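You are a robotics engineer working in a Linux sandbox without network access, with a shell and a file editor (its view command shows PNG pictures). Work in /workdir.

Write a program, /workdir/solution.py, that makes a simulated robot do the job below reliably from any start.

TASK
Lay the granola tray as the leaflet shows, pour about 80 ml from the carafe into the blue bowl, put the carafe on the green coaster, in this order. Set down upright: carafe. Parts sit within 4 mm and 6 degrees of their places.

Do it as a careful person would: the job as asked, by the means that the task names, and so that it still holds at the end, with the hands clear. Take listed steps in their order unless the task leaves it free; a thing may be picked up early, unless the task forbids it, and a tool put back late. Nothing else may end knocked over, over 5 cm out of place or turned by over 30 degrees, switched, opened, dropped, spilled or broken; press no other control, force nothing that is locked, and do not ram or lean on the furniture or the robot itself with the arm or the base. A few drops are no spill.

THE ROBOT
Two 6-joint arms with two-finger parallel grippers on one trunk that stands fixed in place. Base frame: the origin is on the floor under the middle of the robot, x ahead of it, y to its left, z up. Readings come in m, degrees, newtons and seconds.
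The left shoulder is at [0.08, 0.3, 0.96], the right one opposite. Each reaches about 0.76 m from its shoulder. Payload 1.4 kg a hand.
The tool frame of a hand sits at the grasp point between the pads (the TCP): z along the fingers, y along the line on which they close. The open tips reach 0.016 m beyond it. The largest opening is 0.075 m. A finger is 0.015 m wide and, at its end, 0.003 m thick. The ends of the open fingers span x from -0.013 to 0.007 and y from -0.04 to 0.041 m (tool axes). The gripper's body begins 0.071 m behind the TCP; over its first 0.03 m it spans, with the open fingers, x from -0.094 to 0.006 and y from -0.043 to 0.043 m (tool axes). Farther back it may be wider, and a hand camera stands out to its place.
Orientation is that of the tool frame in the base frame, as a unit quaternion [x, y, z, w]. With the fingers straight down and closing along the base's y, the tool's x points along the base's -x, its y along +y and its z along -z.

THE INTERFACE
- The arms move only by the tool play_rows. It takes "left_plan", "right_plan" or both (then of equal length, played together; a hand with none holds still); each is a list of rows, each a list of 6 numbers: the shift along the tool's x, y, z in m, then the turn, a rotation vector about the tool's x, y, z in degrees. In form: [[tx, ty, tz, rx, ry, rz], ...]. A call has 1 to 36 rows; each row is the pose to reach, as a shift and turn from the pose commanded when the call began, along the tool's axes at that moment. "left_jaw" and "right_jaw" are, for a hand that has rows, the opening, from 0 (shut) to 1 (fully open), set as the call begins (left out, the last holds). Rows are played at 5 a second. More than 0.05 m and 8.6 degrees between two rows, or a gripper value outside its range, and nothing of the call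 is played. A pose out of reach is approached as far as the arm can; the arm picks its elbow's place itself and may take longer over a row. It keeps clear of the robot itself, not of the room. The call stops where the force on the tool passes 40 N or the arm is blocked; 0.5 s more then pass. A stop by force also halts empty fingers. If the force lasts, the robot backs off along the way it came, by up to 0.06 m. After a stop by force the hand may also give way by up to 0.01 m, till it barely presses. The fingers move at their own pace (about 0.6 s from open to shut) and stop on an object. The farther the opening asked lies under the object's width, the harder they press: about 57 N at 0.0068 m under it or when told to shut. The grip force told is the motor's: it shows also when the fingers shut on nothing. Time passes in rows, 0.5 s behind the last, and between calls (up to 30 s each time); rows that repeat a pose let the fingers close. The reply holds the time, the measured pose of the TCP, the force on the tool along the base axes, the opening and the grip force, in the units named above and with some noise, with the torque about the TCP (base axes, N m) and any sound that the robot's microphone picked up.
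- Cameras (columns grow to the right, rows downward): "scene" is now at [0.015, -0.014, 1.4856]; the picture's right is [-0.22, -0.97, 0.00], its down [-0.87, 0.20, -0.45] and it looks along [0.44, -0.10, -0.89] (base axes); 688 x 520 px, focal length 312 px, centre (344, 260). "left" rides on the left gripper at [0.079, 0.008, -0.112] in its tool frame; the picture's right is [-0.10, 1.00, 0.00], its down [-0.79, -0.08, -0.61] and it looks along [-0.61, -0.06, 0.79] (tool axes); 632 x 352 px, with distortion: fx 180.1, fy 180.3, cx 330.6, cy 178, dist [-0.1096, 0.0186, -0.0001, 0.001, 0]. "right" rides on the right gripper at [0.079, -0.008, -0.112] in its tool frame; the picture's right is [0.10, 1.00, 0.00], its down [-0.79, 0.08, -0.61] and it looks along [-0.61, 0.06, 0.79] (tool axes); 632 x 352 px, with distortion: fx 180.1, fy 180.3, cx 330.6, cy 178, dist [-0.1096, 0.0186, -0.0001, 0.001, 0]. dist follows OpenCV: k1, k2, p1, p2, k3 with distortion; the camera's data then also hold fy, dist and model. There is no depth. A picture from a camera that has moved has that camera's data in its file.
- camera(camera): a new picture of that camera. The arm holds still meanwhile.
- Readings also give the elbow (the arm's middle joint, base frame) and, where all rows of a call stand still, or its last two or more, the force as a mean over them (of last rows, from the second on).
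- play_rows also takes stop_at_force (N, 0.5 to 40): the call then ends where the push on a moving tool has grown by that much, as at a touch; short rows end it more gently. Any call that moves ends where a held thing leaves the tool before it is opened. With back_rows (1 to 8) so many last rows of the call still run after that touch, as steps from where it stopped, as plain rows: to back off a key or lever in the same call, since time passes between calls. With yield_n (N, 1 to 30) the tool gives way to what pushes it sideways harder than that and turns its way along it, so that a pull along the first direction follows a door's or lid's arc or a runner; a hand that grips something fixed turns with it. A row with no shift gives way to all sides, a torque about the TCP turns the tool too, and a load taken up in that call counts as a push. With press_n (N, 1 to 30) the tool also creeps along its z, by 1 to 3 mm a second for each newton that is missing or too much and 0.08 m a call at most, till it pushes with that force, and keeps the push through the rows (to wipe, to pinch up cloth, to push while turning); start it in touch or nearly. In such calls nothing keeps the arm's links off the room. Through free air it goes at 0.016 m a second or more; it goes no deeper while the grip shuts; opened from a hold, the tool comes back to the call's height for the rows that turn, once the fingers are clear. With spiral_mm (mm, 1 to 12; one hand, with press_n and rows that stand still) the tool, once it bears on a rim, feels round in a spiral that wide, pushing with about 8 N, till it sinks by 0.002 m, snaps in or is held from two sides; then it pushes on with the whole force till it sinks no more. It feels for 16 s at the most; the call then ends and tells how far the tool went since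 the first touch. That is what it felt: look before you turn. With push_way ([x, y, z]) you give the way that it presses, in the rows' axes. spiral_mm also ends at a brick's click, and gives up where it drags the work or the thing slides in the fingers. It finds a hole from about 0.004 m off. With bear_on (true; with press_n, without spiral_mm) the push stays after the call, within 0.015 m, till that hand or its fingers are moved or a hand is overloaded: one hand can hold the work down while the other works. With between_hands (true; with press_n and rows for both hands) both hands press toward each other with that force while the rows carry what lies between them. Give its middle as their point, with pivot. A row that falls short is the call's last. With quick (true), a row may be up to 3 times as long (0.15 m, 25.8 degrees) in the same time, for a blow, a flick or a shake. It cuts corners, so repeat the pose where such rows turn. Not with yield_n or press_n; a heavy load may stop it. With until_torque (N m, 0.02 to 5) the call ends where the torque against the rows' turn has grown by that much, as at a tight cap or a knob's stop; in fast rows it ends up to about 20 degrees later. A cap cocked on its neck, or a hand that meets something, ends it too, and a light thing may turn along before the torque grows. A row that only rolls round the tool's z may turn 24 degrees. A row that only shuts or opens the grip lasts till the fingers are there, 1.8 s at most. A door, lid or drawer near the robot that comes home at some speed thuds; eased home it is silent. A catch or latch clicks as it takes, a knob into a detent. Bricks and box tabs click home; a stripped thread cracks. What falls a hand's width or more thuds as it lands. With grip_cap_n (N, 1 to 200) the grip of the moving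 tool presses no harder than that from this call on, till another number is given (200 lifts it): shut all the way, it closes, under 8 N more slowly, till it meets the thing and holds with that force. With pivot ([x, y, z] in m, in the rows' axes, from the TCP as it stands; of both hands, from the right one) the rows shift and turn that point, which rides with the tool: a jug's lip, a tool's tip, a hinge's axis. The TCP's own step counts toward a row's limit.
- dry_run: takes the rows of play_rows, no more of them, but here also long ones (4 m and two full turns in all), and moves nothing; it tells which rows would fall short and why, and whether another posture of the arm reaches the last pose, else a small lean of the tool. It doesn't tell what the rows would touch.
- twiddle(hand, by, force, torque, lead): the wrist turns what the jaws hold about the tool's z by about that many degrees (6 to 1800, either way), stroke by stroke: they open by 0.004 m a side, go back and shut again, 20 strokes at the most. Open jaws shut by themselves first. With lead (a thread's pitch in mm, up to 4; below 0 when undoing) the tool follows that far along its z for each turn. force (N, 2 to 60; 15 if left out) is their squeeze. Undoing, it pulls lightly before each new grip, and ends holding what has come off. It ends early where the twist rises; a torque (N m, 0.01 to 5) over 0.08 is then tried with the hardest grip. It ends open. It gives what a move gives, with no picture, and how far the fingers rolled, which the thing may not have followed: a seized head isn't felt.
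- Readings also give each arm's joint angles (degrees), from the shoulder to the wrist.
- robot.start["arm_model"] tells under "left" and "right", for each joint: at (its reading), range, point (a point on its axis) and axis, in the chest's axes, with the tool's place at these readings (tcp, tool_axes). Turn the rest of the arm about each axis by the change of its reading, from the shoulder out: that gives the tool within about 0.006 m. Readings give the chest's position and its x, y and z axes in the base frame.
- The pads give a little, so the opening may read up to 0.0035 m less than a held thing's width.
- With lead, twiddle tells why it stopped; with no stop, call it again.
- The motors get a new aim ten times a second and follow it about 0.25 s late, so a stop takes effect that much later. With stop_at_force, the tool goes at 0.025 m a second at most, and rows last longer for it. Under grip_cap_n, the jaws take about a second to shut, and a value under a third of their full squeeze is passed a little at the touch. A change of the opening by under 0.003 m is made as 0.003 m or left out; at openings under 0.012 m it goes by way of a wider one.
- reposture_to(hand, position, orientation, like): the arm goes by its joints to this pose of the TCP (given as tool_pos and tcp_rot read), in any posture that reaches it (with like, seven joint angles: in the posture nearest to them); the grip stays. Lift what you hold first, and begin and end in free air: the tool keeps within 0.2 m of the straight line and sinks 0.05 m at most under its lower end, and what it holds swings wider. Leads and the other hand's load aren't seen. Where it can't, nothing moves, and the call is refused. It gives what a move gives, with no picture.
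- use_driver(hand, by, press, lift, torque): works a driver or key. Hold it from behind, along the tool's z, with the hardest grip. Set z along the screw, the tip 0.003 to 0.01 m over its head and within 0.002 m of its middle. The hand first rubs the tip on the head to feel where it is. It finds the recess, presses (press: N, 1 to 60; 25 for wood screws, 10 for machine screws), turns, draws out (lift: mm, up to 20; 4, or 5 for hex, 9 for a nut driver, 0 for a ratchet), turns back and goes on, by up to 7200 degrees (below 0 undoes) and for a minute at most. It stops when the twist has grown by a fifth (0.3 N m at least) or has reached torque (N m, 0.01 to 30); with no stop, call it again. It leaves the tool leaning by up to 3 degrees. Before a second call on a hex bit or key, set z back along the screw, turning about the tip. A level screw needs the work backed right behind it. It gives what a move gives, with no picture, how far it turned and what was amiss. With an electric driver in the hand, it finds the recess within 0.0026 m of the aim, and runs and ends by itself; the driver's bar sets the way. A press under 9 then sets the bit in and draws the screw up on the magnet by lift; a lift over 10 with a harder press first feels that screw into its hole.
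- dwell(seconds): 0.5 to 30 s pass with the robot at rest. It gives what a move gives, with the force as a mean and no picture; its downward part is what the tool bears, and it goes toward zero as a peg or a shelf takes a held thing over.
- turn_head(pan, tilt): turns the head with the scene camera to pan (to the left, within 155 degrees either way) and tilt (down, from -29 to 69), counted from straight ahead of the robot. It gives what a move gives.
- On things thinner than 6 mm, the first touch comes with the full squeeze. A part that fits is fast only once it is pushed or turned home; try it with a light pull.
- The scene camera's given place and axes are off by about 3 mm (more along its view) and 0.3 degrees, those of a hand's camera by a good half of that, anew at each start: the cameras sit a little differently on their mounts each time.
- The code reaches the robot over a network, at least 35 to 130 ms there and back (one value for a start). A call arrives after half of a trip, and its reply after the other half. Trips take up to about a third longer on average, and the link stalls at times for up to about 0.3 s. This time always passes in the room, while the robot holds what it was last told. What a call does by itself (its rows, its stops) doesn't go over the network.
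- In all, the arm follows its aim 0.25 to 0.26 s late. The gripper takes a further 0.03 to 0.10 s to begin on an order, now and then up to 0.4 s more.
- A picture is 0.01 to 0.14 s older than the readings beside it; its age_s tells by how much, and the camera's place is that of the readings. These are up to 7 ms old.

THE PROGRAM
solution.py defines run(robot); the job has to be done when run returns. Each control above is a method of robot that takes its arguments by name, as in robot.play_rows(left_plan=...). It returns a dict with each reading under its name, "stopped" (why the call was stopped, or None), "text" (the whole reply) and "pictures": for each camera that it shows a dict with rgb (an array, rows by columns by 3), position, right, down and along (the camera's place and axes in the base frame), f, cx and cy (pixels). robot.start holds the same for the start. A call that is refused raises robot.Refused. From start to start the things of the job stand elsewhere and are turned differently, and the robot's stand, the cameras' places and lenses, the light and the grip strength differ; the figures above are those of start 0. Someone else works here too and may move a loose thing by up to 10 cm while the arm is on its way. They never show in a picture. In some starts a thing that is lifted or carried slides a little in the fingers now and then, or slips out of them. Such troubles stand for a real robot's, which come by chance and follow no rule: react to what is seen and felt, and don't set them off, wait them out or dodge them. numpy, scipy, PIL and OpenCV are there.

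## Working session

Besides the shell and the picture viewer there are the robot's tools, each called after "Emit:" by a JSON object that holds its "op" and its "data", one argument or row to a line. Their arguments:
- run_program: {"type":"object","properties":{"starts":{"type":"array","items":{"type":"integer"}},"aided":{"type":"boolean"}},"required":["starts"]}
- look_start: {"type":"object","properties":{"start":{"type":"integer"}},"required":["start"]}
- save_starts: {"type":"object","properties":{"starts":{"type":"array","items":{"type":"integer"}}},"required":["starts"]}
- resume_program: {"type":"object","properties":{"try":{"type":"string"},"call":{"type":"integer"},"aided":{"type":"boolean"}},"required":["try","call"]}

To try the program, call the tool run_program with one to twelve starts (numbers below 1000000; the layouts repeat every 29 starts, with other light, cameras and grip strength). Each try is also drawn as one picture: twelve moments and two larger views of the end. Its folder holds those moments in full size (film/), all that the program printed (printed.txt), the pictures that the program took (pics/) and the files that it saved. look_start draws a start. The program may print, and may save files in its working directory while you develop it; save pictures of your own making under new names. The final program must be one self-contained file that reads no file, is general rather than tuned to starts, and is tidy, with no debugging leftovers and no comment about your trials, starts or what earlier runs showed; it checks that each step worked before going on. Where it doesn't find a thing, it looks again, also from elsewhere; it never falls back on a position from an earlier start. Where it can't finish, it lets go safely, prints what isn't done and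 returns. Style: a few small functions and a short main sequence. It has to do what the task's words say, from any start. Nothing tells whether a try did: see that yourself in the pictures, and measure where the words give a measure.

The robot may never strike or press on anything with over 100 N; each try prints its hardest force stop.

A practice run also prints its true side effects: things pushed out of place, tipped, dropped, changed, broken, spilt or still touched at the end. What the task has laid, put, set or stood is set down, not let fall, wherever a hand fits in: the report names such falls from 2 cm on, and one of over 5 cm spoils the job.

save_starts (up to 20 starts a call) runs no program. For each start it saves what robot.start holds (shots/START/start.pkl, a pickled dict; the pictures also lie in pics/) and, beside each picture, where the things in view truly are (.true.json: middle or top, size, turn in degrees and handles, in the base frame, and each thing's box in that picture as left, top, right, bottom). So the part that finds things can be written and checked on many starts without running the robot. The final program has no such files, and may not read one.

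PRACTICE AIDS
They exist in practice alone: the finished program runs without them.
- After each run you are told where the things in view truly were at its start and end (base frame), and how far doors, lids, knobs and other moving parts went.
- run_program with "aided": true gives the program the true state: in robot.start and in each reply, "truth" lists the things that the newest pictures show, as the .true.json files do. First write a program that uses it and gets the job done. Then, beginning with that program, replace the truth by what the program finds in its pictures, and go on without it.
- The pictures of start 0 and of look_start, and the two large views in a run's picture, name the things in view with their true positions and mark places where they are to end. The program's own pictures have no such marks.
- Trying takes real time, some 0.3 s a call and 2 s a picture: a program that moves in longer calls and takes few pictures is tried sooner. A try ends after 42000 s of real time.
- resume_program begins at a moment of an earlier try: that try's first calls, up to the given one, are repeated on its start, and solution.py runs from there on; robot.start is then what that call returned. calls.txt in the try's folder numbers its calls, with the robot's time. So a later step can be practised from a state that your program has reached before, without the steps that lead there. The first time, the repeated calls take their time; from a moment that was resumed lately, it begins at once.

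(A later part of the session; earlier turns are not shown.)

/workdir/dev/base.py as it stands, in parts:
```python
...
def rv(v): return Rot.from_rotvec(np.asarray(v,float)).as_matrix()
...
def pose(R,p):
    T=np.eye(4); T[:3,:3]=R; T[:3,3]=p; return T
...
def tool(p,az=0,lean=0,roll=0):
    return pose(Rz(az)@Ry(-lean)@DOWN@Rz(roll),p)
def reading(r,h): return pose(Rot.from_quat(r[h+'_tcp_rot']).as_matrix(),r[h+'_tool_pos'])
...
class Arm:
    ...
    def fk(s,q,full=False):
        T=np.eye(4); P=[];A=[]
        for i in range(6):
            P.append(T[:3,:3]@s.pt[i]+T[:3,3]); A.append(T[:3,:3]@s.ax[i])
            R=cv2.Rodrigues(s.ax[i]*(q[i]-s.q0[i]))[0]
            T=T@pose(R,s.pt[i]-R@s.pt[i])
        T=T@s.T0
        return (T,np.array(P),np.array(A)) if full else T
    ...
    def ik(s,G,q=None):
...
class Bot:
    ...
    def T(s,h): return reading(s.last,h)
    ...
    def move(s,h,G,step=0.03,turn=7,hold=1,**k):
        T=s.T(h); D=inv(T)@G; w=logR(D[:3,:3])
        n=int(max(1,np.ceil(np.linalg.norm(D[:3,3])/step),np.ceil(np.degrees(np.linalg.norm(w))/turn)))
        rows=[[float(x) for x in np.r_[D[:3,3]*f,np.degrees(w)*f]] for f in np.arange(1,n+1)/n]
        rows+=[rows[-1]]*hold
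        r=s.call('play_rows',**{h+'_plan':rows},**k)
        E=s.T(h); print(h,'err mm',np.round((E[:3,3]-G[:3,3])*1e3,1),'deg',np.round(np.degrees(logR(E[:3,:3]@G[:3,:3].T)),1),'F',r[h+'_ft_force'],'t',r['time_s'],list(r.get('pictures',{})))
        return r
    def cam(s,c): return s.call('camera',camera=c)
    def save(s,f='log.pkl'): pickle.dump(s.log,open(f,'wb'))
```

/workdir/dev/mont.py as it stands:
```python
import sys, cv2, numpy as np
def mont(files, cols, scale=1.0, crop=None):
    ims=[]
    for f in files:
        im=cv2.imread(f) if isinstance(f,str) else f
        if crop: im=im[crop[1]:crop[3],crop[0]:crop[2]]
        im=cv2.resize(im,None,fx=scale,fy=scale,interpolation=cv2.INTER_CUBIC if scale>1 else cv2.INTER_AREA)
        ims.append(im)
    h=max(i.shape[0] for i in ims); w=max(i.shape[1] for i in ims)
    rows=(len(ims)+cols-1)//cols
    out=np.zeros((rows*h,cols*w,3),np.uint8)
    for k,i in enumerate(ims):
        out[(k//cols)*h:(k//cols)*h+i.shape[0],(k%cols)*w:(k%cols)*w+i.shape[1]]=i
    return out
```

View /workdir/dev/a.png

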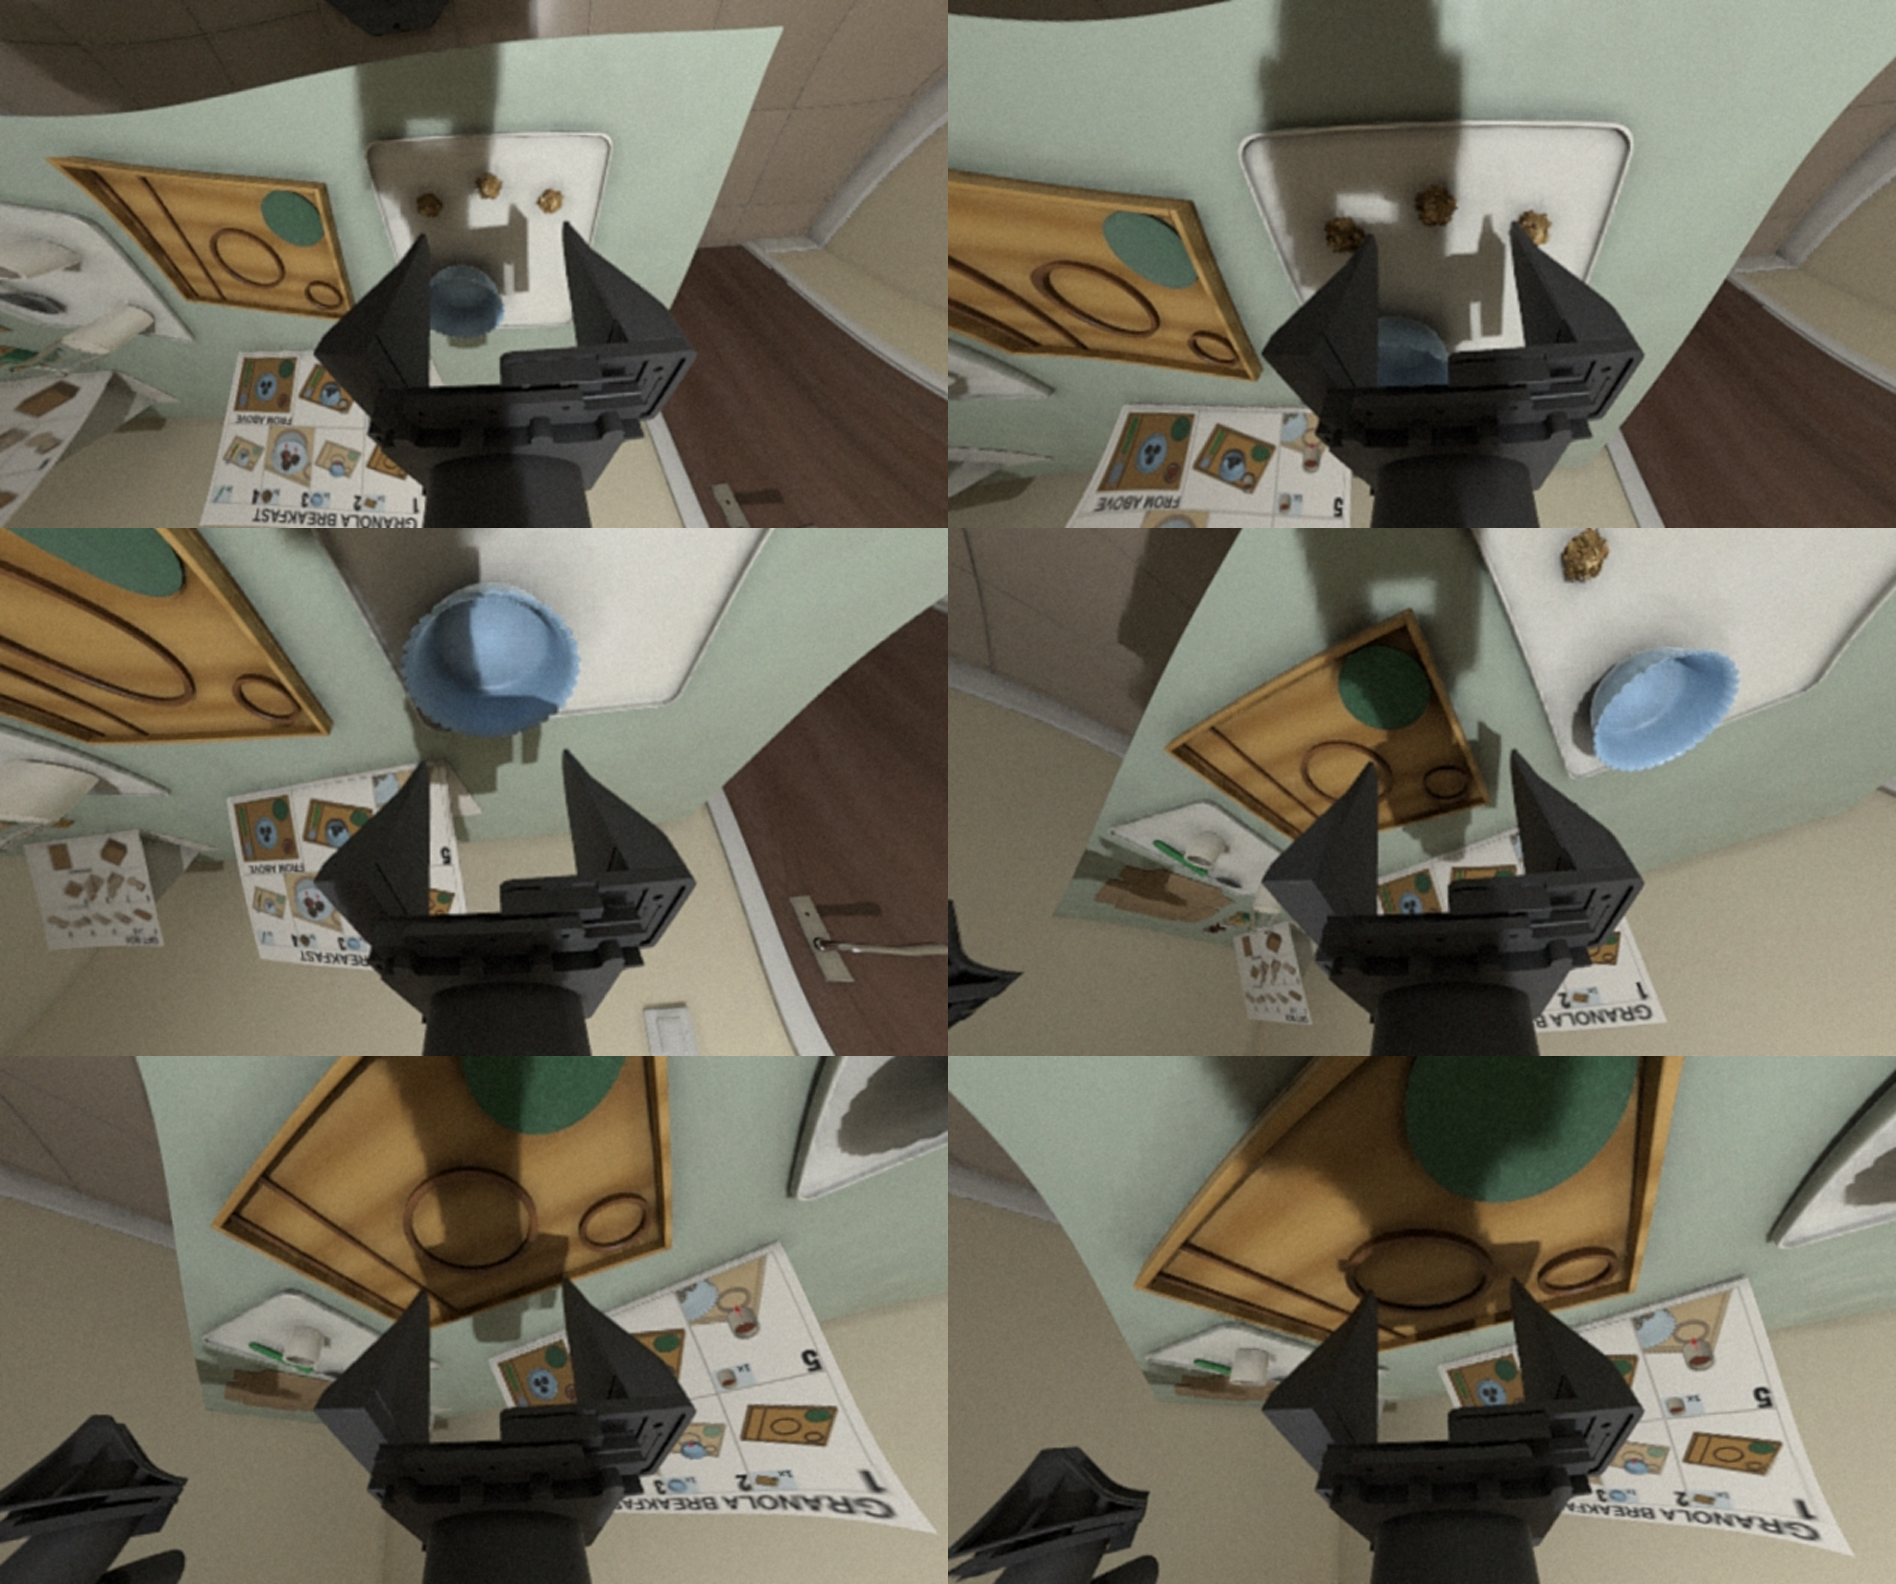

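View /workdir/dev/b.png

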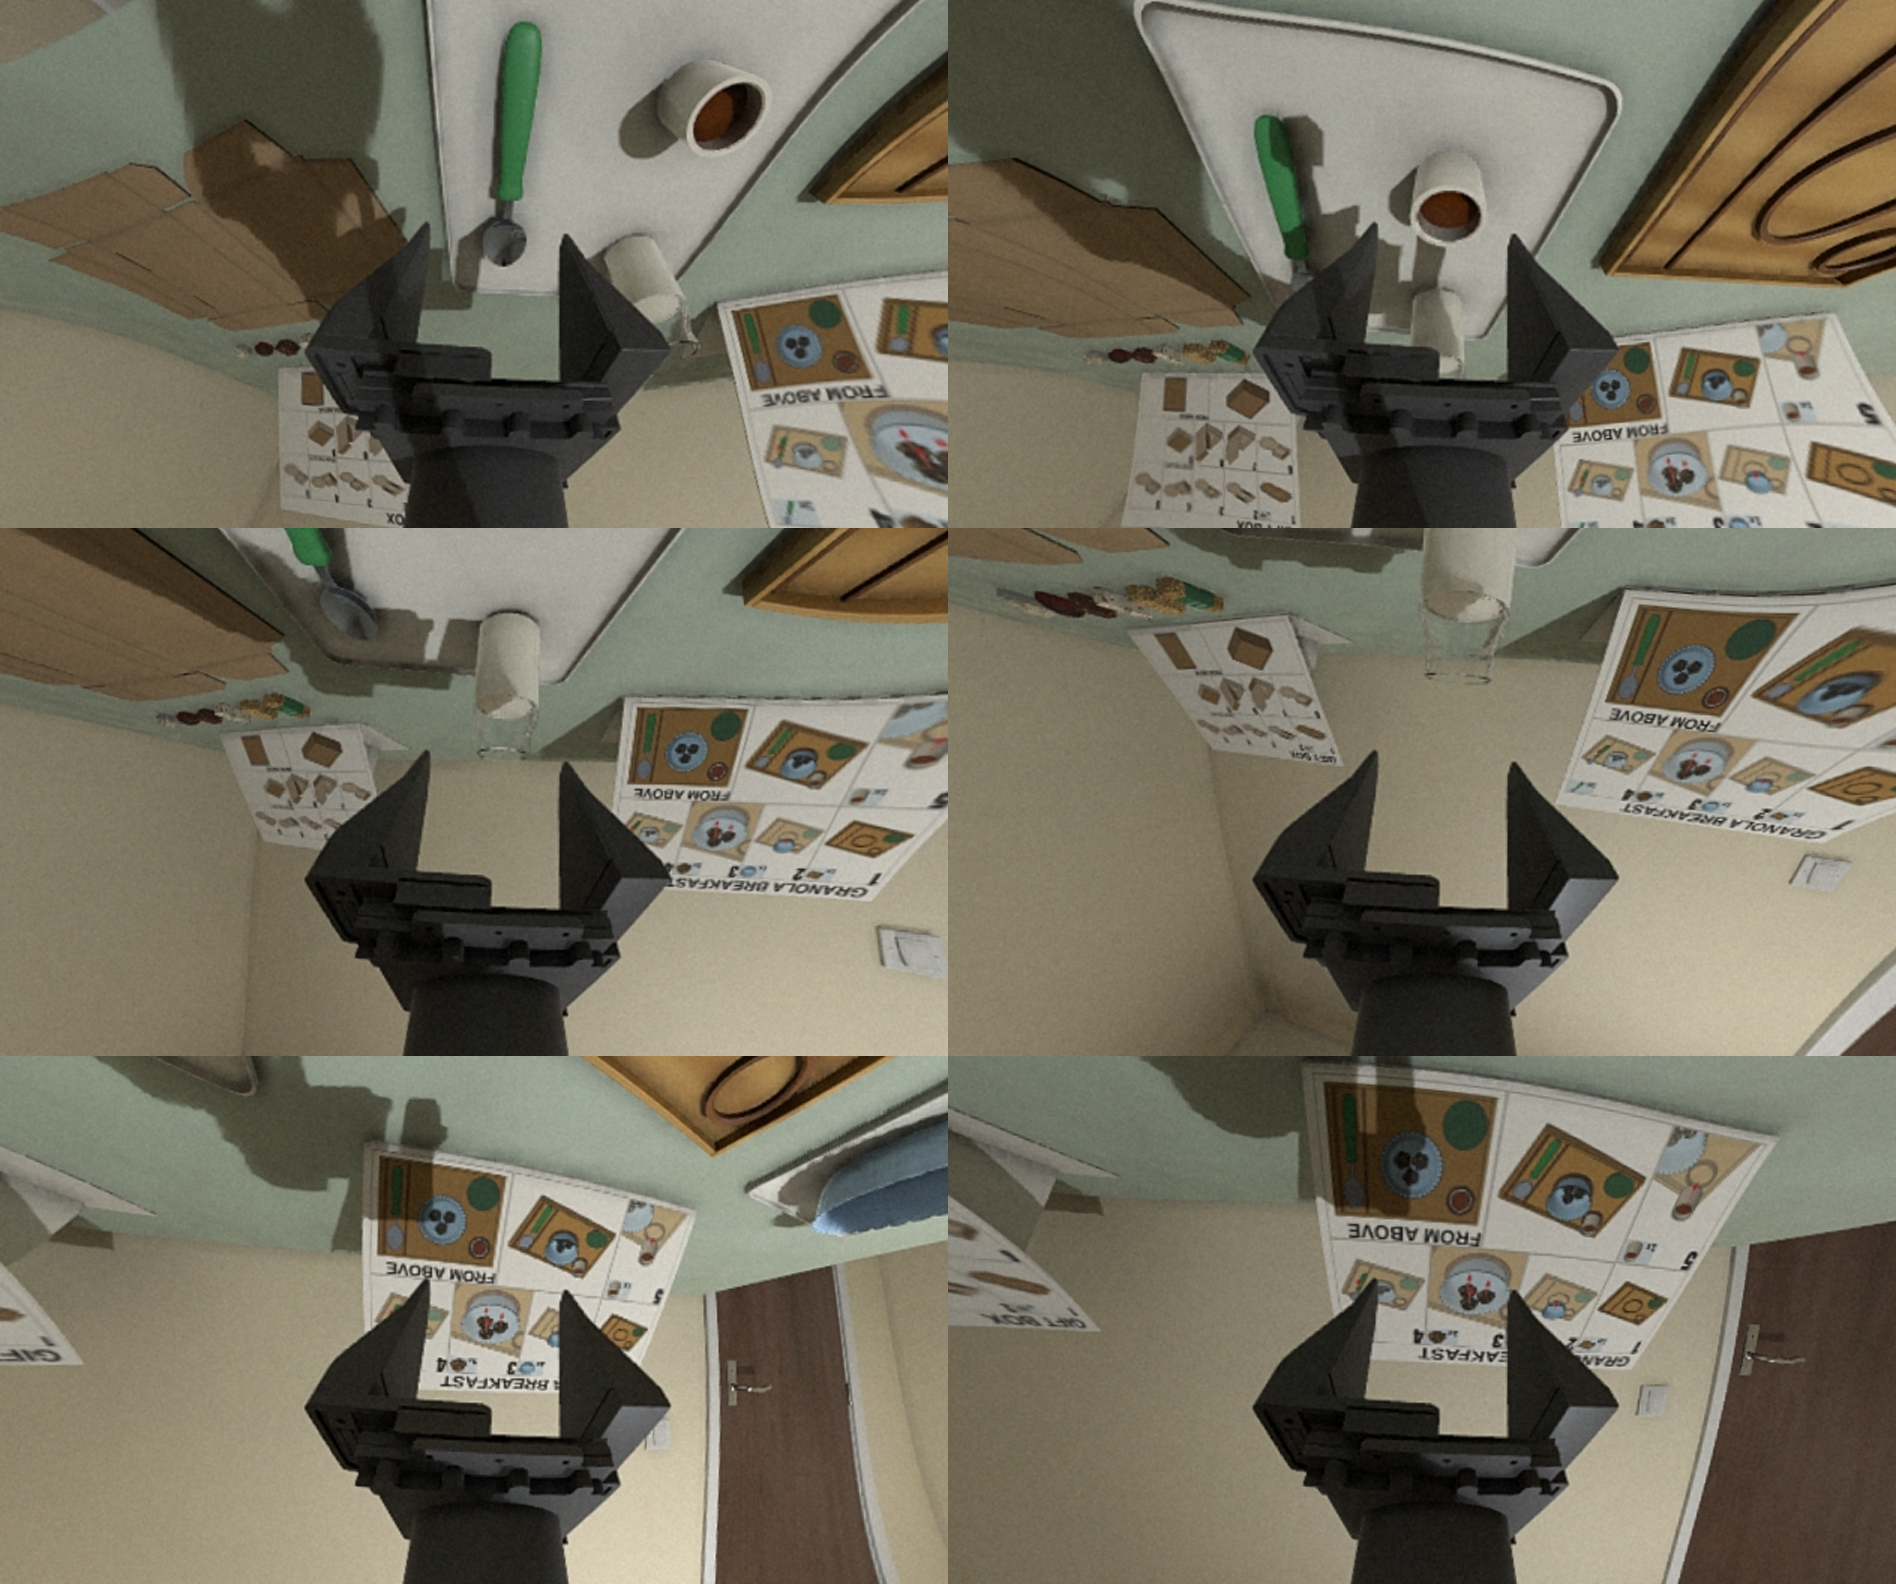

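```bash
cd /workdir; cat > dev/fric.py <<'E'
import sys; sys.path.insert(0,'/workdir/dev')
from base import *
np.set_printoptions(precision=1,suppress=True,linewidth=200)
L=pickle.load(open(sys.argv[1]+'/log.pkl','rb')); s=L[0][2]
for h in ['left','right']:
    a=Arm(s,h); cmd=reading(s,h); qp=a.q0; qc=a.q0
    for n,k,r in L[1:]:
        if n=='play_rows' and h+'_plan' in k:
            row=np.array(k[h+'_plan'][-1]); cmd=cmd@pose(rv(np.radians(row[3:])),row[:3])
            q=np.radians(r[h+'_joint angles'])[J]; qc,e=a.ik(cmd,q)
            F=a.fk(q); T=reading(r,h)
            print(h,'q',np.degrees(q),'dq',np.degrees(q-qp),'q-cmd',np.degrees(q-qc),'%.0e'%e,'fk',(F[:3,3]-T[:3,3])*1e3); qp=q
E
python3 dev/fric.py runs/004_start0
cat > solution.py <<'E'
import sys,os; sys.path.insert(0,'/workdir/dev')
from base import *
def run(robot):
    b=Bot(robot)
    try:
        # leaflet of start 7: foot at x~0.575, y -0.24..0.18
        b.move('right',tool([0.40,-0.30,0.92],0,20),hold=2)
        for p,az,l in [([0.52,-0.16,0.86],0,50),([0.57,-0.16,0.85],0,55),([0.585,-0.165,0.85],0,55),([0.595,-0.17,0.85],0,55),([0.60,-0.14,0.855],0,60),([0.60,-0.19,0.86],0,60),
                       ([0.61,-0.10,0.89],10,60),([0.64,-0.08,0.95],10,60),([0.655,-0.08,0.96],10,65),([0.66,-0.11,0.965],5,65),([0.655,-0.16,0.965],5,65),([0.60,-0.04,0.87],15,60),([0.59,-0.02,0.85],15,58)]:
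            b.move('right',tool(p,az,l),hold=2); b.move('right',tool(p,az,l),hold=2); b.cam('right')
    finally: b.save()
E
```

```text
left q [ 6.7 29.8 79.7 69.4 90.1  6.1] dq [  6.7   3.1 -14.   10.   -0.1   6.9] q-cmd [-0.4 -1.2  1.1 -0.9  0.1 -1. ] 4e-07 fk [ 0.4 -0.1 -0.1]
left q [ 6.6 46.5 78.7 56.4 90.1  6.6] dq [ -0.1  16.7  -1.  -13.    0.    0.5] q-cmd [-0.2 -1.   1.   0.6  0.2 -0.6] 3e-07 fk [-0.2  0.3 -0.1]
left q [ 6.5 44.5 69.9 66.5 90.1  6.6] dq [-0.1 -2.  -8.8 10.1  0.   0. ] q-cmd [-0.   1.7  0.5 -0.7  0.3 -0.4] 2e-06 fk [ 0.5  0.2 -0.2]
left q [11.2 53.5 52.  48.7 90.2  2.8] dq [  4.7   9.  -17.9 -17.8   0.1  -3.8] q-cmd [-0.4 -0.7 -0.2  1.7 -0.5  1. ] 4e-07 fk [ 0.2  0.3 -0.6]
left q [31.  54.2 47.9 66.3 90.4  0.7] dq [19.8  0.7 -4.1 17.6  0.2 -2.1] q-cmd [-0.  -1.5  1.3 -0.9 -0.6  0.8] 2e-06 fk [ 0.5 -0.1 -0.1]
left q [40.5 74.6 16.9 63.7 90.3  0.6] dq [  9.5  20.4 -31.   -2.6  -0.1  -0.1] q-cmd [-0.4  0.6 -2.5  1.  -0.3  0.6] 8e-06 fk [-0.2  0.2 -0.5]
left q [40.6 57.8 63.2 27.5 90.3  0.6] dq [  0.1 -16.8  46.3 -36.2   0.    0. ] q-cmd [-0.6  2.2 -1.6  2.  -0.4  0.5] 2e-06 fk [ 0.1 -0.5  0.5]
left q [ 0.  25.6 89.  65.  88.5 -0.2] dq [-40.6 -32.2  25.8  37.5  -1.8  -0.8] q-cmd [-0.   1.8  0.7 -0.5 -0.1  0.7] 1e-06 fk [-0.1  0.4  0.3]
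right q [-29.5  37.6  67.3  74.   90.1 -10.6] dq [ 12.6  10.7 -25.8  14.8  -0.3  30.8] q-cmd [-0.1 -1.2  1.2 -1.   0.1 -1.2] 4e-07 fk [ 0.2  0.4 -0.1]
right q [-29.7  63.1  39.3  69.5  89.2  -8.7] dq [ -0.2  25.5 -28.   -4.5  -0.9   1.9] q-cmd [-0.3 -1.4  1.2  0.9  0.8 -0.5] 4e-06 fk [-0.3  0.1 -0.8]
right q [-16.1  43.9  81.5  45.9  89.1  -1.7] dq [ 13.6 -19.2  42.2 -23.6  -0.1   7. ] q-cmd [-0.1  2.1 -1.   1.  -0.1 -0.9] 7e-07 fk [ 0.5 -0.   0.1]
right q [-16.1  27.9 101.7   5.5  89.3  -0.7] dq [  0.  -16.   20.2 -40.4   0.2   1. ] q-cmd [-0.1  1.7 -1.   1.5 -0.5 -0.5] 6e-07 fk [ 0.5 -0.2  0.5]
right q [-15.4  27.6 115.1 -30.   89.9  -0.5] dq [  0.7  -0.3  13.4 -35.5   0.6   0.2] q-cmd [-0.4 -0.8 -1.2  1.9 -0.7 -0.8] 5e-07 fk [-0.1  0.2 -0.7]
right q [ 0.1 19.2 94.  36.3 90.   0.3] dq [ 15.5  -8.4 -21.1  66.3   0.1   0.8] q-cmd [-0.3 -0.3  1.4 -1.7 -0.  -0.8] 3e-07 fk [ 0.3 -0.2  0.1]
right q [ 9.5 42.1 68.  26.6 89.8  0.6] dq [  9.4  22.9 -26.   -9.7  -0.2   0.3] q-cmd [-0.3 -1.2  1.4  1.1 -0.1  0.1] 1e-06 fk [ 0.4 -0.5 -0.4]
right q [ 9.3 47.  69.6  7.1 96.3  4.4] dq [ -0.2   4.9   1.6 -19.5   6.5   3.8] q-cmd [ 0.1 -1.1 -1.   1.9 -1.  -0.6] 2e-06 fk [-0.1  0.  -0.1]
```

Emit:
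{"op": "run_program", "data": {
  "starts": [7],
  "aided": true
}}

```text
start 7: the program ran to its end; ended at 37 s after 40 calls; force stops 0; side effects: none; picture: runs/005_start7/film.png
truly, at the start (base frame, m): blue bowl middle [0.455, 0.19, 0.768], turned -90.0 degrees; breakfast spoon middle [0.459, -0.385, 0.754], turned 172.0 degrees; syrup pot middle [0.513, -0.508, 0.766], turned 82.0 degrees; large granola cluster middle [0.32, 0.304, 0.755], turned -90.0 degrees; large granola cluster middle [0.301, 0.235, 0.755], turned -40.0 degrees; large granola cluster middle [0.321, 0.165, 0.755], turned 10.0 degrees; bamboo granola tray middle [0.386, -0.091, 0.75], turned -89.0 degrees; carafe middle [0.367, -0.504, 0.8], turned 82.0 degrees; green coaster top [0.319, 0.008, 0.752], turned 91.0 degrees; breakfast parts tray middle [0.395, 0.235, 0.745], turned -90.0 degrees; breakfast fittings tray middle [0.449, -0.46, 0.745], turned 82.0 degrees; breakfast leaflet middle [0.663, -0.032, 0.873], turned -91.0 degrees
truly, at the end (base frame, m): blue bowl middle [0.455, 0.19, 0.768], turned -90.0 degrees; breakfast spoon middle [0.459, -0.385, 0.754], turned 172.0 degrees; syrup pot middle [0.513, -0.508, 0.766], turned 82.0 degrees; large granola cluster middle [0.32, 0.304, 0.755], turned -90.0 degrees; large granola cluster middle [0.301, 0.235, 0.755], turned -40.0 degrees; large granola cluster middle [0.321, 0.165, 0.755], turned 10.0 degrees; bamboo granola tray middle [0.386, -0.091, 0.75], turned -89.0 degrees; carafe middle [0.367, -0.504, 0.8], turned 82.0 degrees; green coaster top [0.319, 0.008, 0.752], turned 91.0 degrees; breakfast leaflet middle [0.663, -0.032, 0.873], turned -91.0 degrees; breakfast parts tray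 middle [0.395, 0.235, 0.745], turned -90.0 degrees
right err mm [-0.4 -4.5 -1. ] deg [-0.8  0.9 -0. ] F [2.3, -0.5, 0.8] t 1.6 []
right err mm [ 0.6  4.1 10.7] deg [ 1.  -0.6  0.6] F [-1.0, 0.5, 0.6] t 4.0 []
right err mm [3.6 3.  5. ] deg [ 0.6 -0.9  0. ] F [1.0, 0.2, 2.3] t 5.1 []
right err mm [-11.7   0.  -11.5] deg [-0.2  1.7 -0.1] F [-3.2, -1.7, 1.4] t 6.5 []
right err mm [2.3 2.4 3.7] deg [ 0.2 -0.5 -0. ] F [-3.0, -0.9, 0.9] t 7.7 []
right err mm [ 4.9 -3.2  5.7] deg [-0.2 -1.6 -1.1] F [-4.1, -1.2, 0.6] t 9.0 []
right err mm [2.  0.  1.9] deg [ 0.  -0.5  0.2] F [-4.1, -0.5, 2.0] t 10.1 []
right err mm [-1.9  0.1 -1.8] deg [0.2 0.2 0.2] F [-4.0, -0.9, 0.0] t 11.4 []
right err mm [-0.4  0.4 -0.8] deg [0.1 0.2 0.1] F [-3.1, -1.0, 0.5] t 12.5 []
right err mm [-1.9 -3.  -3.1] deg [-0.6  1.8  0.8] F [-2.3, -0.8, 0.6] t 14.0 []
right err mm [ 5.3 -1.4  5.9] deg [-0.  -1.  -0.2] F [-0.4, -0.8, 0.5] t 15.1 []
right err mm [ -4.9   0.7 -26.3] deg [-0.6  2.4 -1.3] F [3.9, 1.0, -2.3] t 16.6 []
right err mm [-0.3  4.   3.1] deg [ 0.2 -0.5  0.4] F [2.7, 1.7, -1.0] t 17.8 []
right err mm [ 1.4 -7.3 18.8] deg [ 1.  -2.3 -0.5] F [-3.5, -1.9, -0.2] t 19.7 []
right err mm [-0.8 -0.7  1.3] deg [ 0.  -0.2  0.1] F [-4.3, -2.0, -0.1] t 20.8 []
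right err mm [1.2 1.6 2.3] deg [ 0.2 -0.5  0.8] F [-4.3, -2.3, 0.0] t 22.5 []
right err mm [-0.4  0.7 -0.8] deg [-0.4  0.3  0.5] F [-5.8, -2.8, -0.3] t 23.6 []
right err mm [-3.4  3.5  1.5] deg [ 0.2  1.  -0.2] F [-2.2, -0.2, 1.1] t 24.9 []
right err mm [2.3 2.6 6.3] deg [ 0.4 -0.7 -0.1] F [-0.4, -0.5, 1.0] t 26.0 []
right err mm [ 1.4  2.7 -8.1] deg [-0.8  0.2  0.9] F [1.1, -0.1, 1.0] t 27.5 []
right err mm [ 1.1  1.4 -8.9] deg [-0.4  0.2  0.1] F [2.5, 1.1, 0.0] t 28.6 []
right err mm [ -1.6  -7.6 -13.3] deg [-0.4  2.3 -2. ] F [4.3, 1.5, 1.2] t 30.1 []
right err mm [ 0.2 -1.2 -3.3] deg [ 0.3  0.1 -0.3] F [3.9, 1.3, 0.1] t 31.3 []
right err mm [ 1.1  2.  28.9] deg [ 0.2 -2.6  2. ] F [0.2, -0.1, 1.7] t 33.5 []
right err mm [-1.2 -1.5 -5.9] deg [-0.3  0.2  0.1] F [-0.5, 0.0, 1.1] t 34.7 []
right err mm [-2.3  1.  -0.5] deg [ 0.5 -0.4 -0. ] F [-3.9, -2.0, -0.2] t 35.9 []
right err mm [0.7 1.5 2.8] deg [ 0.4 -0.4 -0.2] F [-4.5, -2.4, -0.6] t 37.1 []
```

```bash
cd /workdir; python3 -c "
import sys,glob; sys.path.insert(0,'dev')
from mont import *
f=sorted(glob.glob('runs/005_start7/pics/*right.png'))
ims=[cv2.imread(x)[::-1,::-1].copy() for x in f[2:]]
cv2.imwrite('dev/a.png',mont(ims,3,1.0))
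"; python3 dev/fric.py runs/005_start7 | cut -c1-150 | head -30
```

```text
right q [ -0.4   8.2 109.5  43.2  90.6  -0.6] dq [  0.1 -18.5  15.7 -16.   -0.2   0.1] q-cmd [-0.4  0.7 -0.7  0.9  0.6 -0.6] 1e-07 fk [-0.3 -0.1 -0. ]
right q [ 21.3  23.2 115.3  -7.3 105.3  14.2] dq [ 21.7  15.    5.8 -50.5  14.7  14.8] q-cmd [-0.4 -0.9 -0.4  1.4 -0.9 -0.5] 3e-07 fk [ 0.2 -0.4 -0.3]
right q [ 21.3  24.4 115.4  -8.9 105.9  14.2] dq [ 0.   1.2  0.1 -1.6  0.6  0. ] q-cmd [-0.3 -1.1 -0.6  0.7 -1.1 -0.2] 5e-07 fk [ 0.1  0.  -0.5]
right q [ 19.8  33.2 110.5 -15.1 106.   12.1] dq [-1.5  8.8 -4.9 -6.2  0.1 -2.1] q-cmd [ 0.3 -1.2  1.3  1.  -0.7  0.7] 3e-07 fk [-0.6 -0.1 -0.8]
right q [ 19.6  33.2 108.  -15.2 106.   11.5] dq [-0.2  0.  -2.5 -0.1  0.  -0.6] q-cmd [ 0.5 -1.2  0.8  0.8 -0.4  0.8] 3e-07 fk [-0.1  0.3 -0.1]
right q [ 17.9  35.3 104.7 -15.1 105.9  10.6] dq [-1.7  2.1 -3.3  0.1 -0.1 -0.9] q-cmd [ 0.3 -1.3  0.8 -0.5  0.7  0.8] 5e-07 fk [ 0.1 -0.3 -0.1]
right q [ 17.9  35.4 104.7 -14.3 104.5  10.4] dq [ 0.   0.1  0.   0.8 -1.4 -0.2] q-cmd [ 0.2 -1.4  0.8 -1.   0.5  0.6] 6e-07 fk [-0.  -0.5 -0.1]
right q [ 17.   36.8 102.7 -13.  103.7  10. ] dq [-0.9  1.4 -2.   1.3 -0.8 -0.4] q-cmd [ 0.2 -1.4  1.2 -1.1  0.4  0.6] 6e-07 fk [ 0.  -0.5 -0.3]
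right q [ 17.   36.9 102.2 -12.6 103.7  10. ] dq [ 0.   0.1 -0.5  0.4  0.   0. ] q-cmd [ 0.2 -1.4  1.2 -0.9  0.1  0.6] 5e-07 fk [-0.1 -0.4 -0.2]
right q [ 20.5  38.3 101.9 -16.7 107.   10.2] dq [ 3.5  1.4 -0.3 -4.1  3.3  0.2] q-cmd [-0.2 -1.3  0.4  1.5 -0.8  0. ] 4e-07 fk [-0.4  0.1 -0.7]
right q [ 20.7  38.3 101.9 -19.5 108.2  10.4] dq [ 0.2  0.   0.  -2.8  1.2  0.2] q-cmd [-0.5 -1.3 -0.3  1.1 -0.7 -0.4] 7e-07 fk [-0.3 -0.1 -0.6]
right q [ 15.3  38.1 107.1 -21.6 104.3   8.6] dq [-5.4 -0.2  5.2 -2.1 -3.9 -1.8] q-cmd [ 0.   1.8 -0.7  1.2  0.7  0.7] 1e-06 fk [-0.3 -0.4 -0.3]
right q [ 15.2  34.6 107.4 -21.7 102.8   7.6] dq [-0.1 -3.5  0.3 -0.1 -1.5 -1. ] q-cmd [ 0.5  1.5 -0.7  0.8  0.8  0.7] 6e-07 fk [0.  0.3 0.5]
right q [ 21.9  34.8  96.6 -13.4 100.8   6.3] dq [  6.7   0.2 -10.8   8.3  -2.   -1.3] q-cmd [-0.3 -0.9  0.7 -0.8  0.5  0.7] 5e-07 fk [0.1 0.5 0.3]
right q [ 22.5  37.   95.5 -12.2 100.8   6.3] dq [ 0.6  2.2 -1.1  1.2  0.   0. ] q-cmd [-0.5 -1.3  1.3 -1.1  0.2  0.6] 7e-07 fk [-0.  -0.4  0.1]
right q [ 23.3  40.2  75.6   4.3 100.9   6.3] dq [  0.8   3.2 -19.9  16.5   0.1   0. ] q-cmd [-0.6 -1.7  1.8 -1.8 -0.5  0.1] 2e-06 fk [-0.2 -0.4 -0.7]
right q [ 23.4  40.4  75.1   5.5 101.3   6.4] dq [ 0.1  0.2 -0.5  1.2  0.4  0.1] q-cmd [-0.6 -1.6  1.3 -1.2 -0.8 -0.3] 2e-06 fk [-0.1 -0.2  0.3]
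right q [ 23.4  40.7  75.2   0.7 102.1   6.3] dq [ 0.   0.3  0.1 -4.8  0.8 -0.1] q-cmd [-0.1 -1.6  0.3  1.  -0.5  0.4] 1e-06 fk [-0.1 -0.4 -0.1]
right q [ 23.2  40.9  75.3  -1.4 102.    5.8] dq [-0.2  0.2  0.1 -2.1 -0.1 -0.5] q-cmd [ 0.1 -1.5 -0.6  1.  -0.3  0.7] 2e-06 fk [-0.6  0.3 -0.6]
right q [ 21.   40.8  76.6  -1.4 104.    5.8] dq [-2.2 -0.1  1.3  0.   2.   0. ] q-cmd [ 0.2 -0.4 -0.9  0.4 -0.7 -0.3] 6e-07 fk [ 0.3 -0.2  0.3]
right q [ 21.   40.7  76.8  -1.4 104.4   6.6] dq [ 0.  -0.1  0.2  0.   0.4  0.8] q-cmd [ 0.3  0.6 -0.8 -0.4 -0.7 -0.5] 3e-07 fk [0.1 0.3 0.8]
right q [ 15.1  36.1  84.3  -2.5 100.8   5.5] dq [-5.9 -4.6  7.5 -1.1 -3.6 -1.1] q-cmd [-0.1  1.8 -1.1  1.4  0.7  0.7] 1e-06 fk [-0.3 -0.4 -0.9]
right q [15.3 35.2 85.  -4.8 99.4  4.8] dq [ 0.2 -0.9  0.7 -2.3 -1.4 -0.7] q-cmd [-0.2  2.  -1.   1.   0.7  0.9] 2e-06 fk [ 0.1 -0.3  0.5]
right q [ 28.3  39.1  92.1 -13.3 100.2   4.9] dq [13.   3.9  7.1 -8.5  0.8  0.1] q-cmd [-0.3 -1.2 -0.8  1.2 -0.9 -0.5] 9e-07 fk [-0.4 -0.  -0.7]
right q [ 28.3  42.7  92.  -13.8 101.4   6.6] dq [ 0.   3.6 -0.1 -0.5  1.2  1.7] q-cmd [-0.4 -0.9 -0.2  0.6 -0.9 -0.7] 5e-07 fk [ 0.  -0.   0.3]
right q [ 31.1  44.9  90.9 -13.2 103.5   8.9] dq [ 2.8  2.2 -1.1  0.6  2.1  2.3] q-cmd [-0.2 -1.3  1.2 -0.9 -0.8 -0.5] 6e-07 fk [-0.4 -0.4 -0.9]
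right q [ 31.1  45.   89.6 -12.  103.7   8.9] dq [ 0.   0.1 -1.3  1.2  0.2  0. ] q-cmd [ 0.  -1.5  1.1 -1.1 -0.5 -0.2] 8e-07 fk [-0.5  0.1  0. ]
```

View /workdir/dev/a.png

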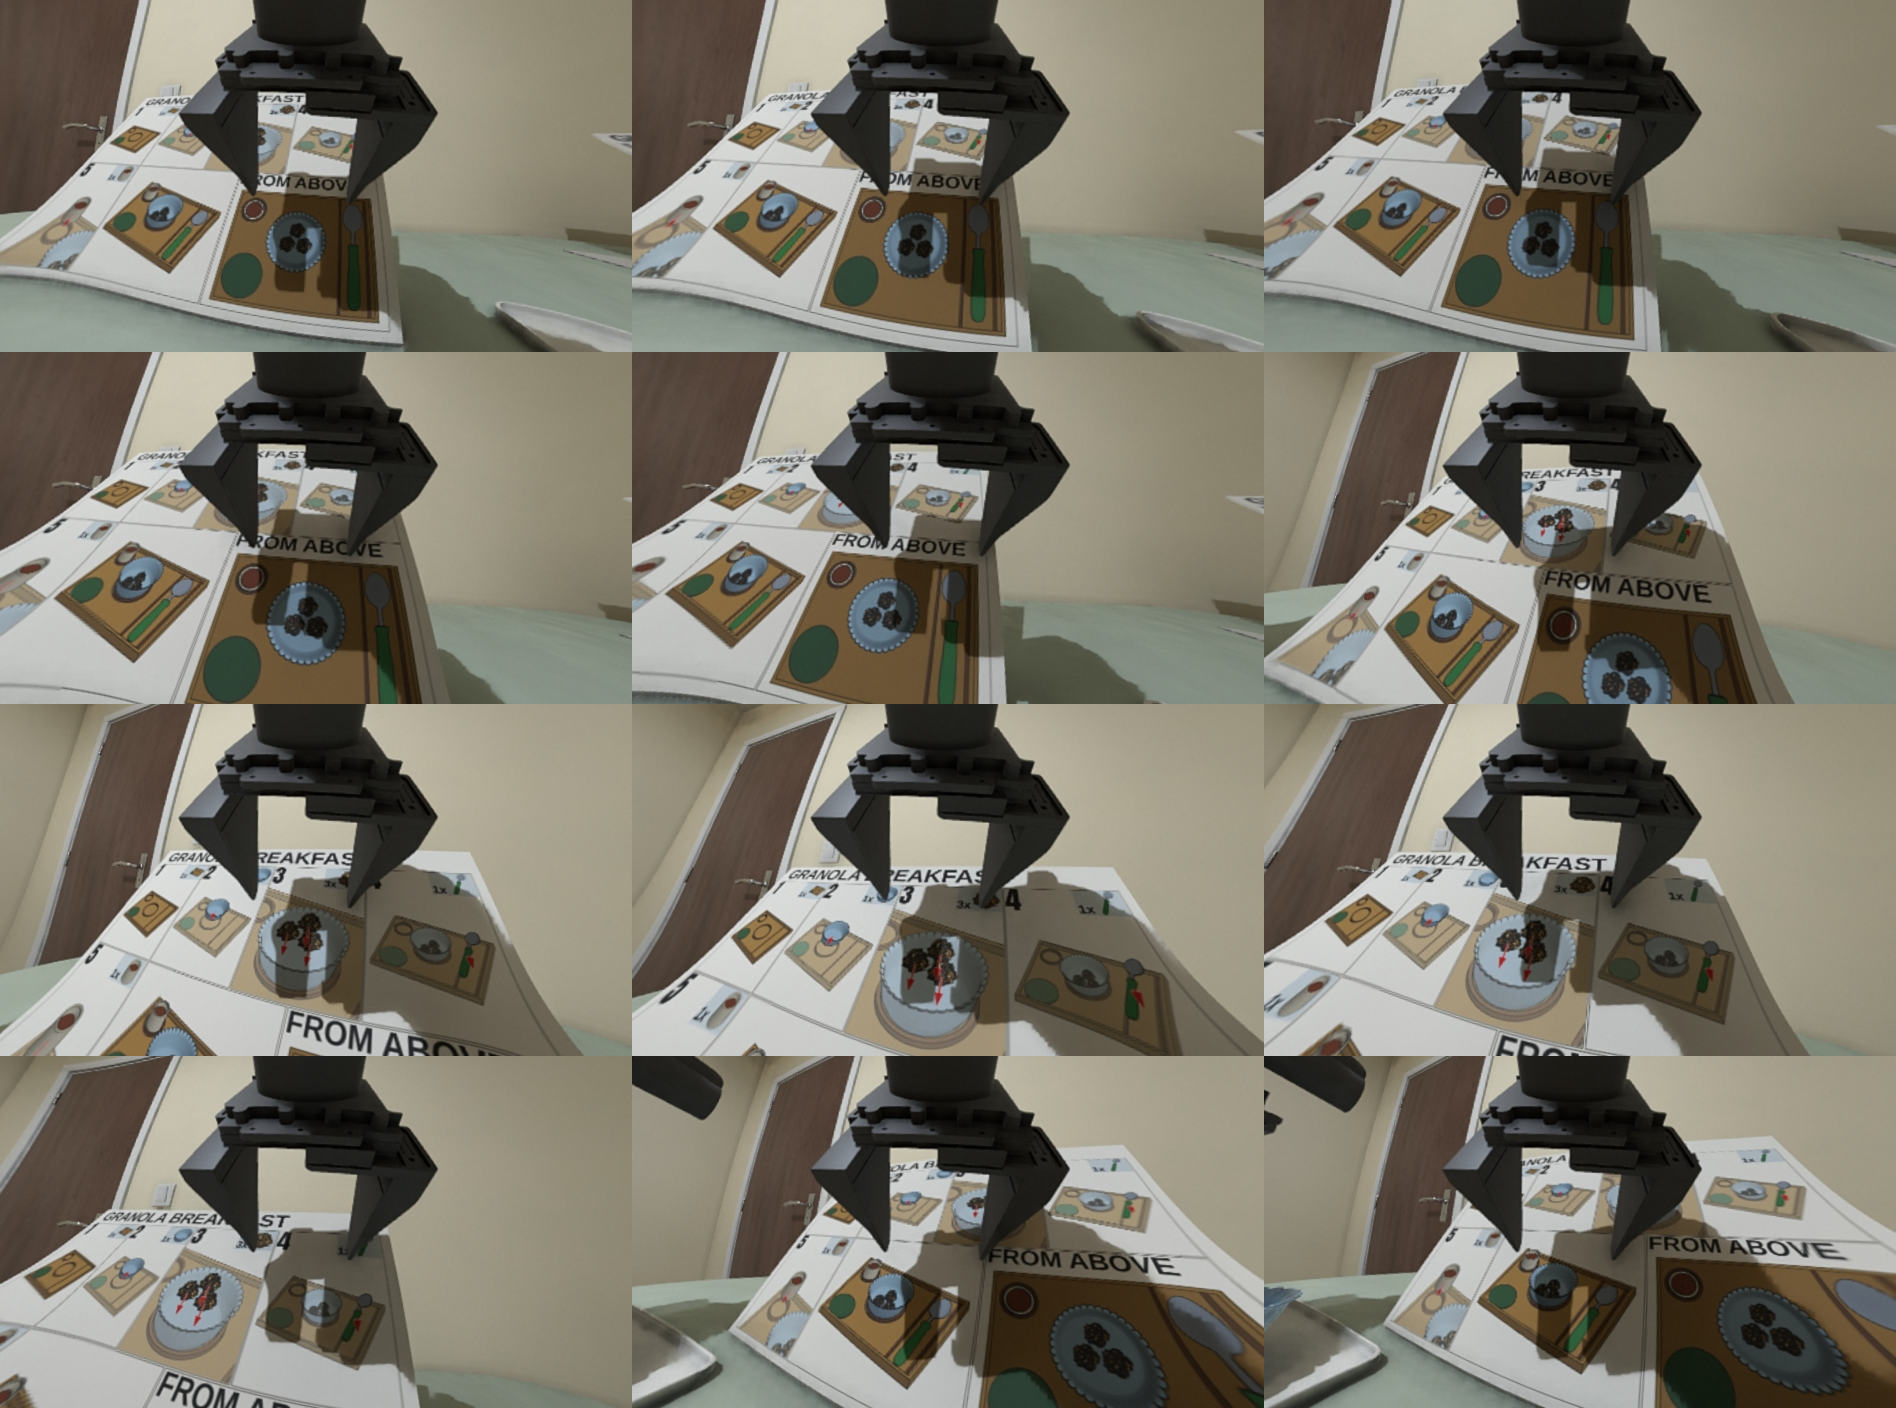

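```bash
cd /workdir; cat >> dev/base.py <<'E'
def proj(p,C,X):
    X=(np.asarray(X,float)-C[:3,3])@C[:3,:3]
    return projc(p,X)
def projc(p,X):
    x=X[...,0]/X[...,2]; y=X[...,1]/X[...,2]
    k1,k2,p1,p2,k3=p.get('dist',np.zeros(5)); r=x*x+y*y; g=1+r*(k1+r*(k2+r*k3))
    return np.stack([p['f']*(x*g+2*p1*x*y+p2*(r+2*x*x))+p['cx'],p.get('fy',p['f'])*(y*g+p1*(r+2*y*y)+2*p2*x*y)+p['cy']],-1)
def rays(p,uv):
    uv=np.asarray(uv,float).reshape(-1,1,2)
    K=np.array([[p['f'],0,p['cx']],[0,p.get('fy',p['f']),p['cy']],[0,0,1]])
    n=cv2.undistortPointsIter(uv,K,np.asarray(p.get('dist',np.zeros(5)),float),None,None,(3,50,1e-9)).reshape(-1,2)
    return np.c_[n,np.ones(len(n))]
def pics(run,cam=None):
    L=pickle.load(open(run+'/log.pkl','rb')); out=[]; last=L[0][2]
    for n,k,r in L:
        if 'left_tool_pos' in r: last=r
        for c,p in r.get('pictures',{}).items():
            if cam is None or c==cam: out.append((c,p,last,r.get('truth')))
    return out
E
cat > dev/leaf.py <<'E'
import sys; sys.path.insert(0,'/workdir/dev')
from base import *
P=[x[1] for x in pics('runs/005_start7','right')][2:]
# corners in the 180-degree turned picture: TL, TR, BR, BL of the tray drawing
def un(c): return [(631-u,351-v) for u,v in c]
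S=4  # px per mm
gx,gy=np.meshgrid((np.arange(340*S)+.5)/S-170,135-(np.arange(270*S)+.5)/S)
corn={0:[(241,191),(370,198),(379,323),(208,298)],1:[(854-632,189),(997-632,195),(1005-632,336),(820-632,308)],2:[(1484-1264,185),(1629-1264,194),(1634-1264,338),(1441-1264,307)],4:[(833-632,552-352),(978-632,557-352),(979-632,706-352),(782-632,680-352)]}
ref=None; outs=[]
def samp(p,H):
    q=np.stack([gx,gy,np.ones_like(gx)],-1)@H.T
    uv=projc(p,q).astype(np.float32)
    return cv2.remap(p['rgb'],uv[...,0],uv[...,1],cv2.INTER_LANCZOS4).astype(np.float32)
for i,c in corn.items():
    H=cv2.findHomography(np.array([(-150,115),(150,115),(150,-115),(-150,-115)],float),rays(P[i],un(c))[:,:2])[0]
    outs.append(samp(P[i],H))
from mont import mont
cv2.imwrite('dev/a.png',mont([(255*(o[...,::-1].clip(0,255)/255)**0.6).astype(np.uint8) for o in outs],2,0.7))
pickle.dump(outs,open('dev/leaf.pkl','wb'))
E
python3 dev/leaf.py
```

```text
(no output)
```

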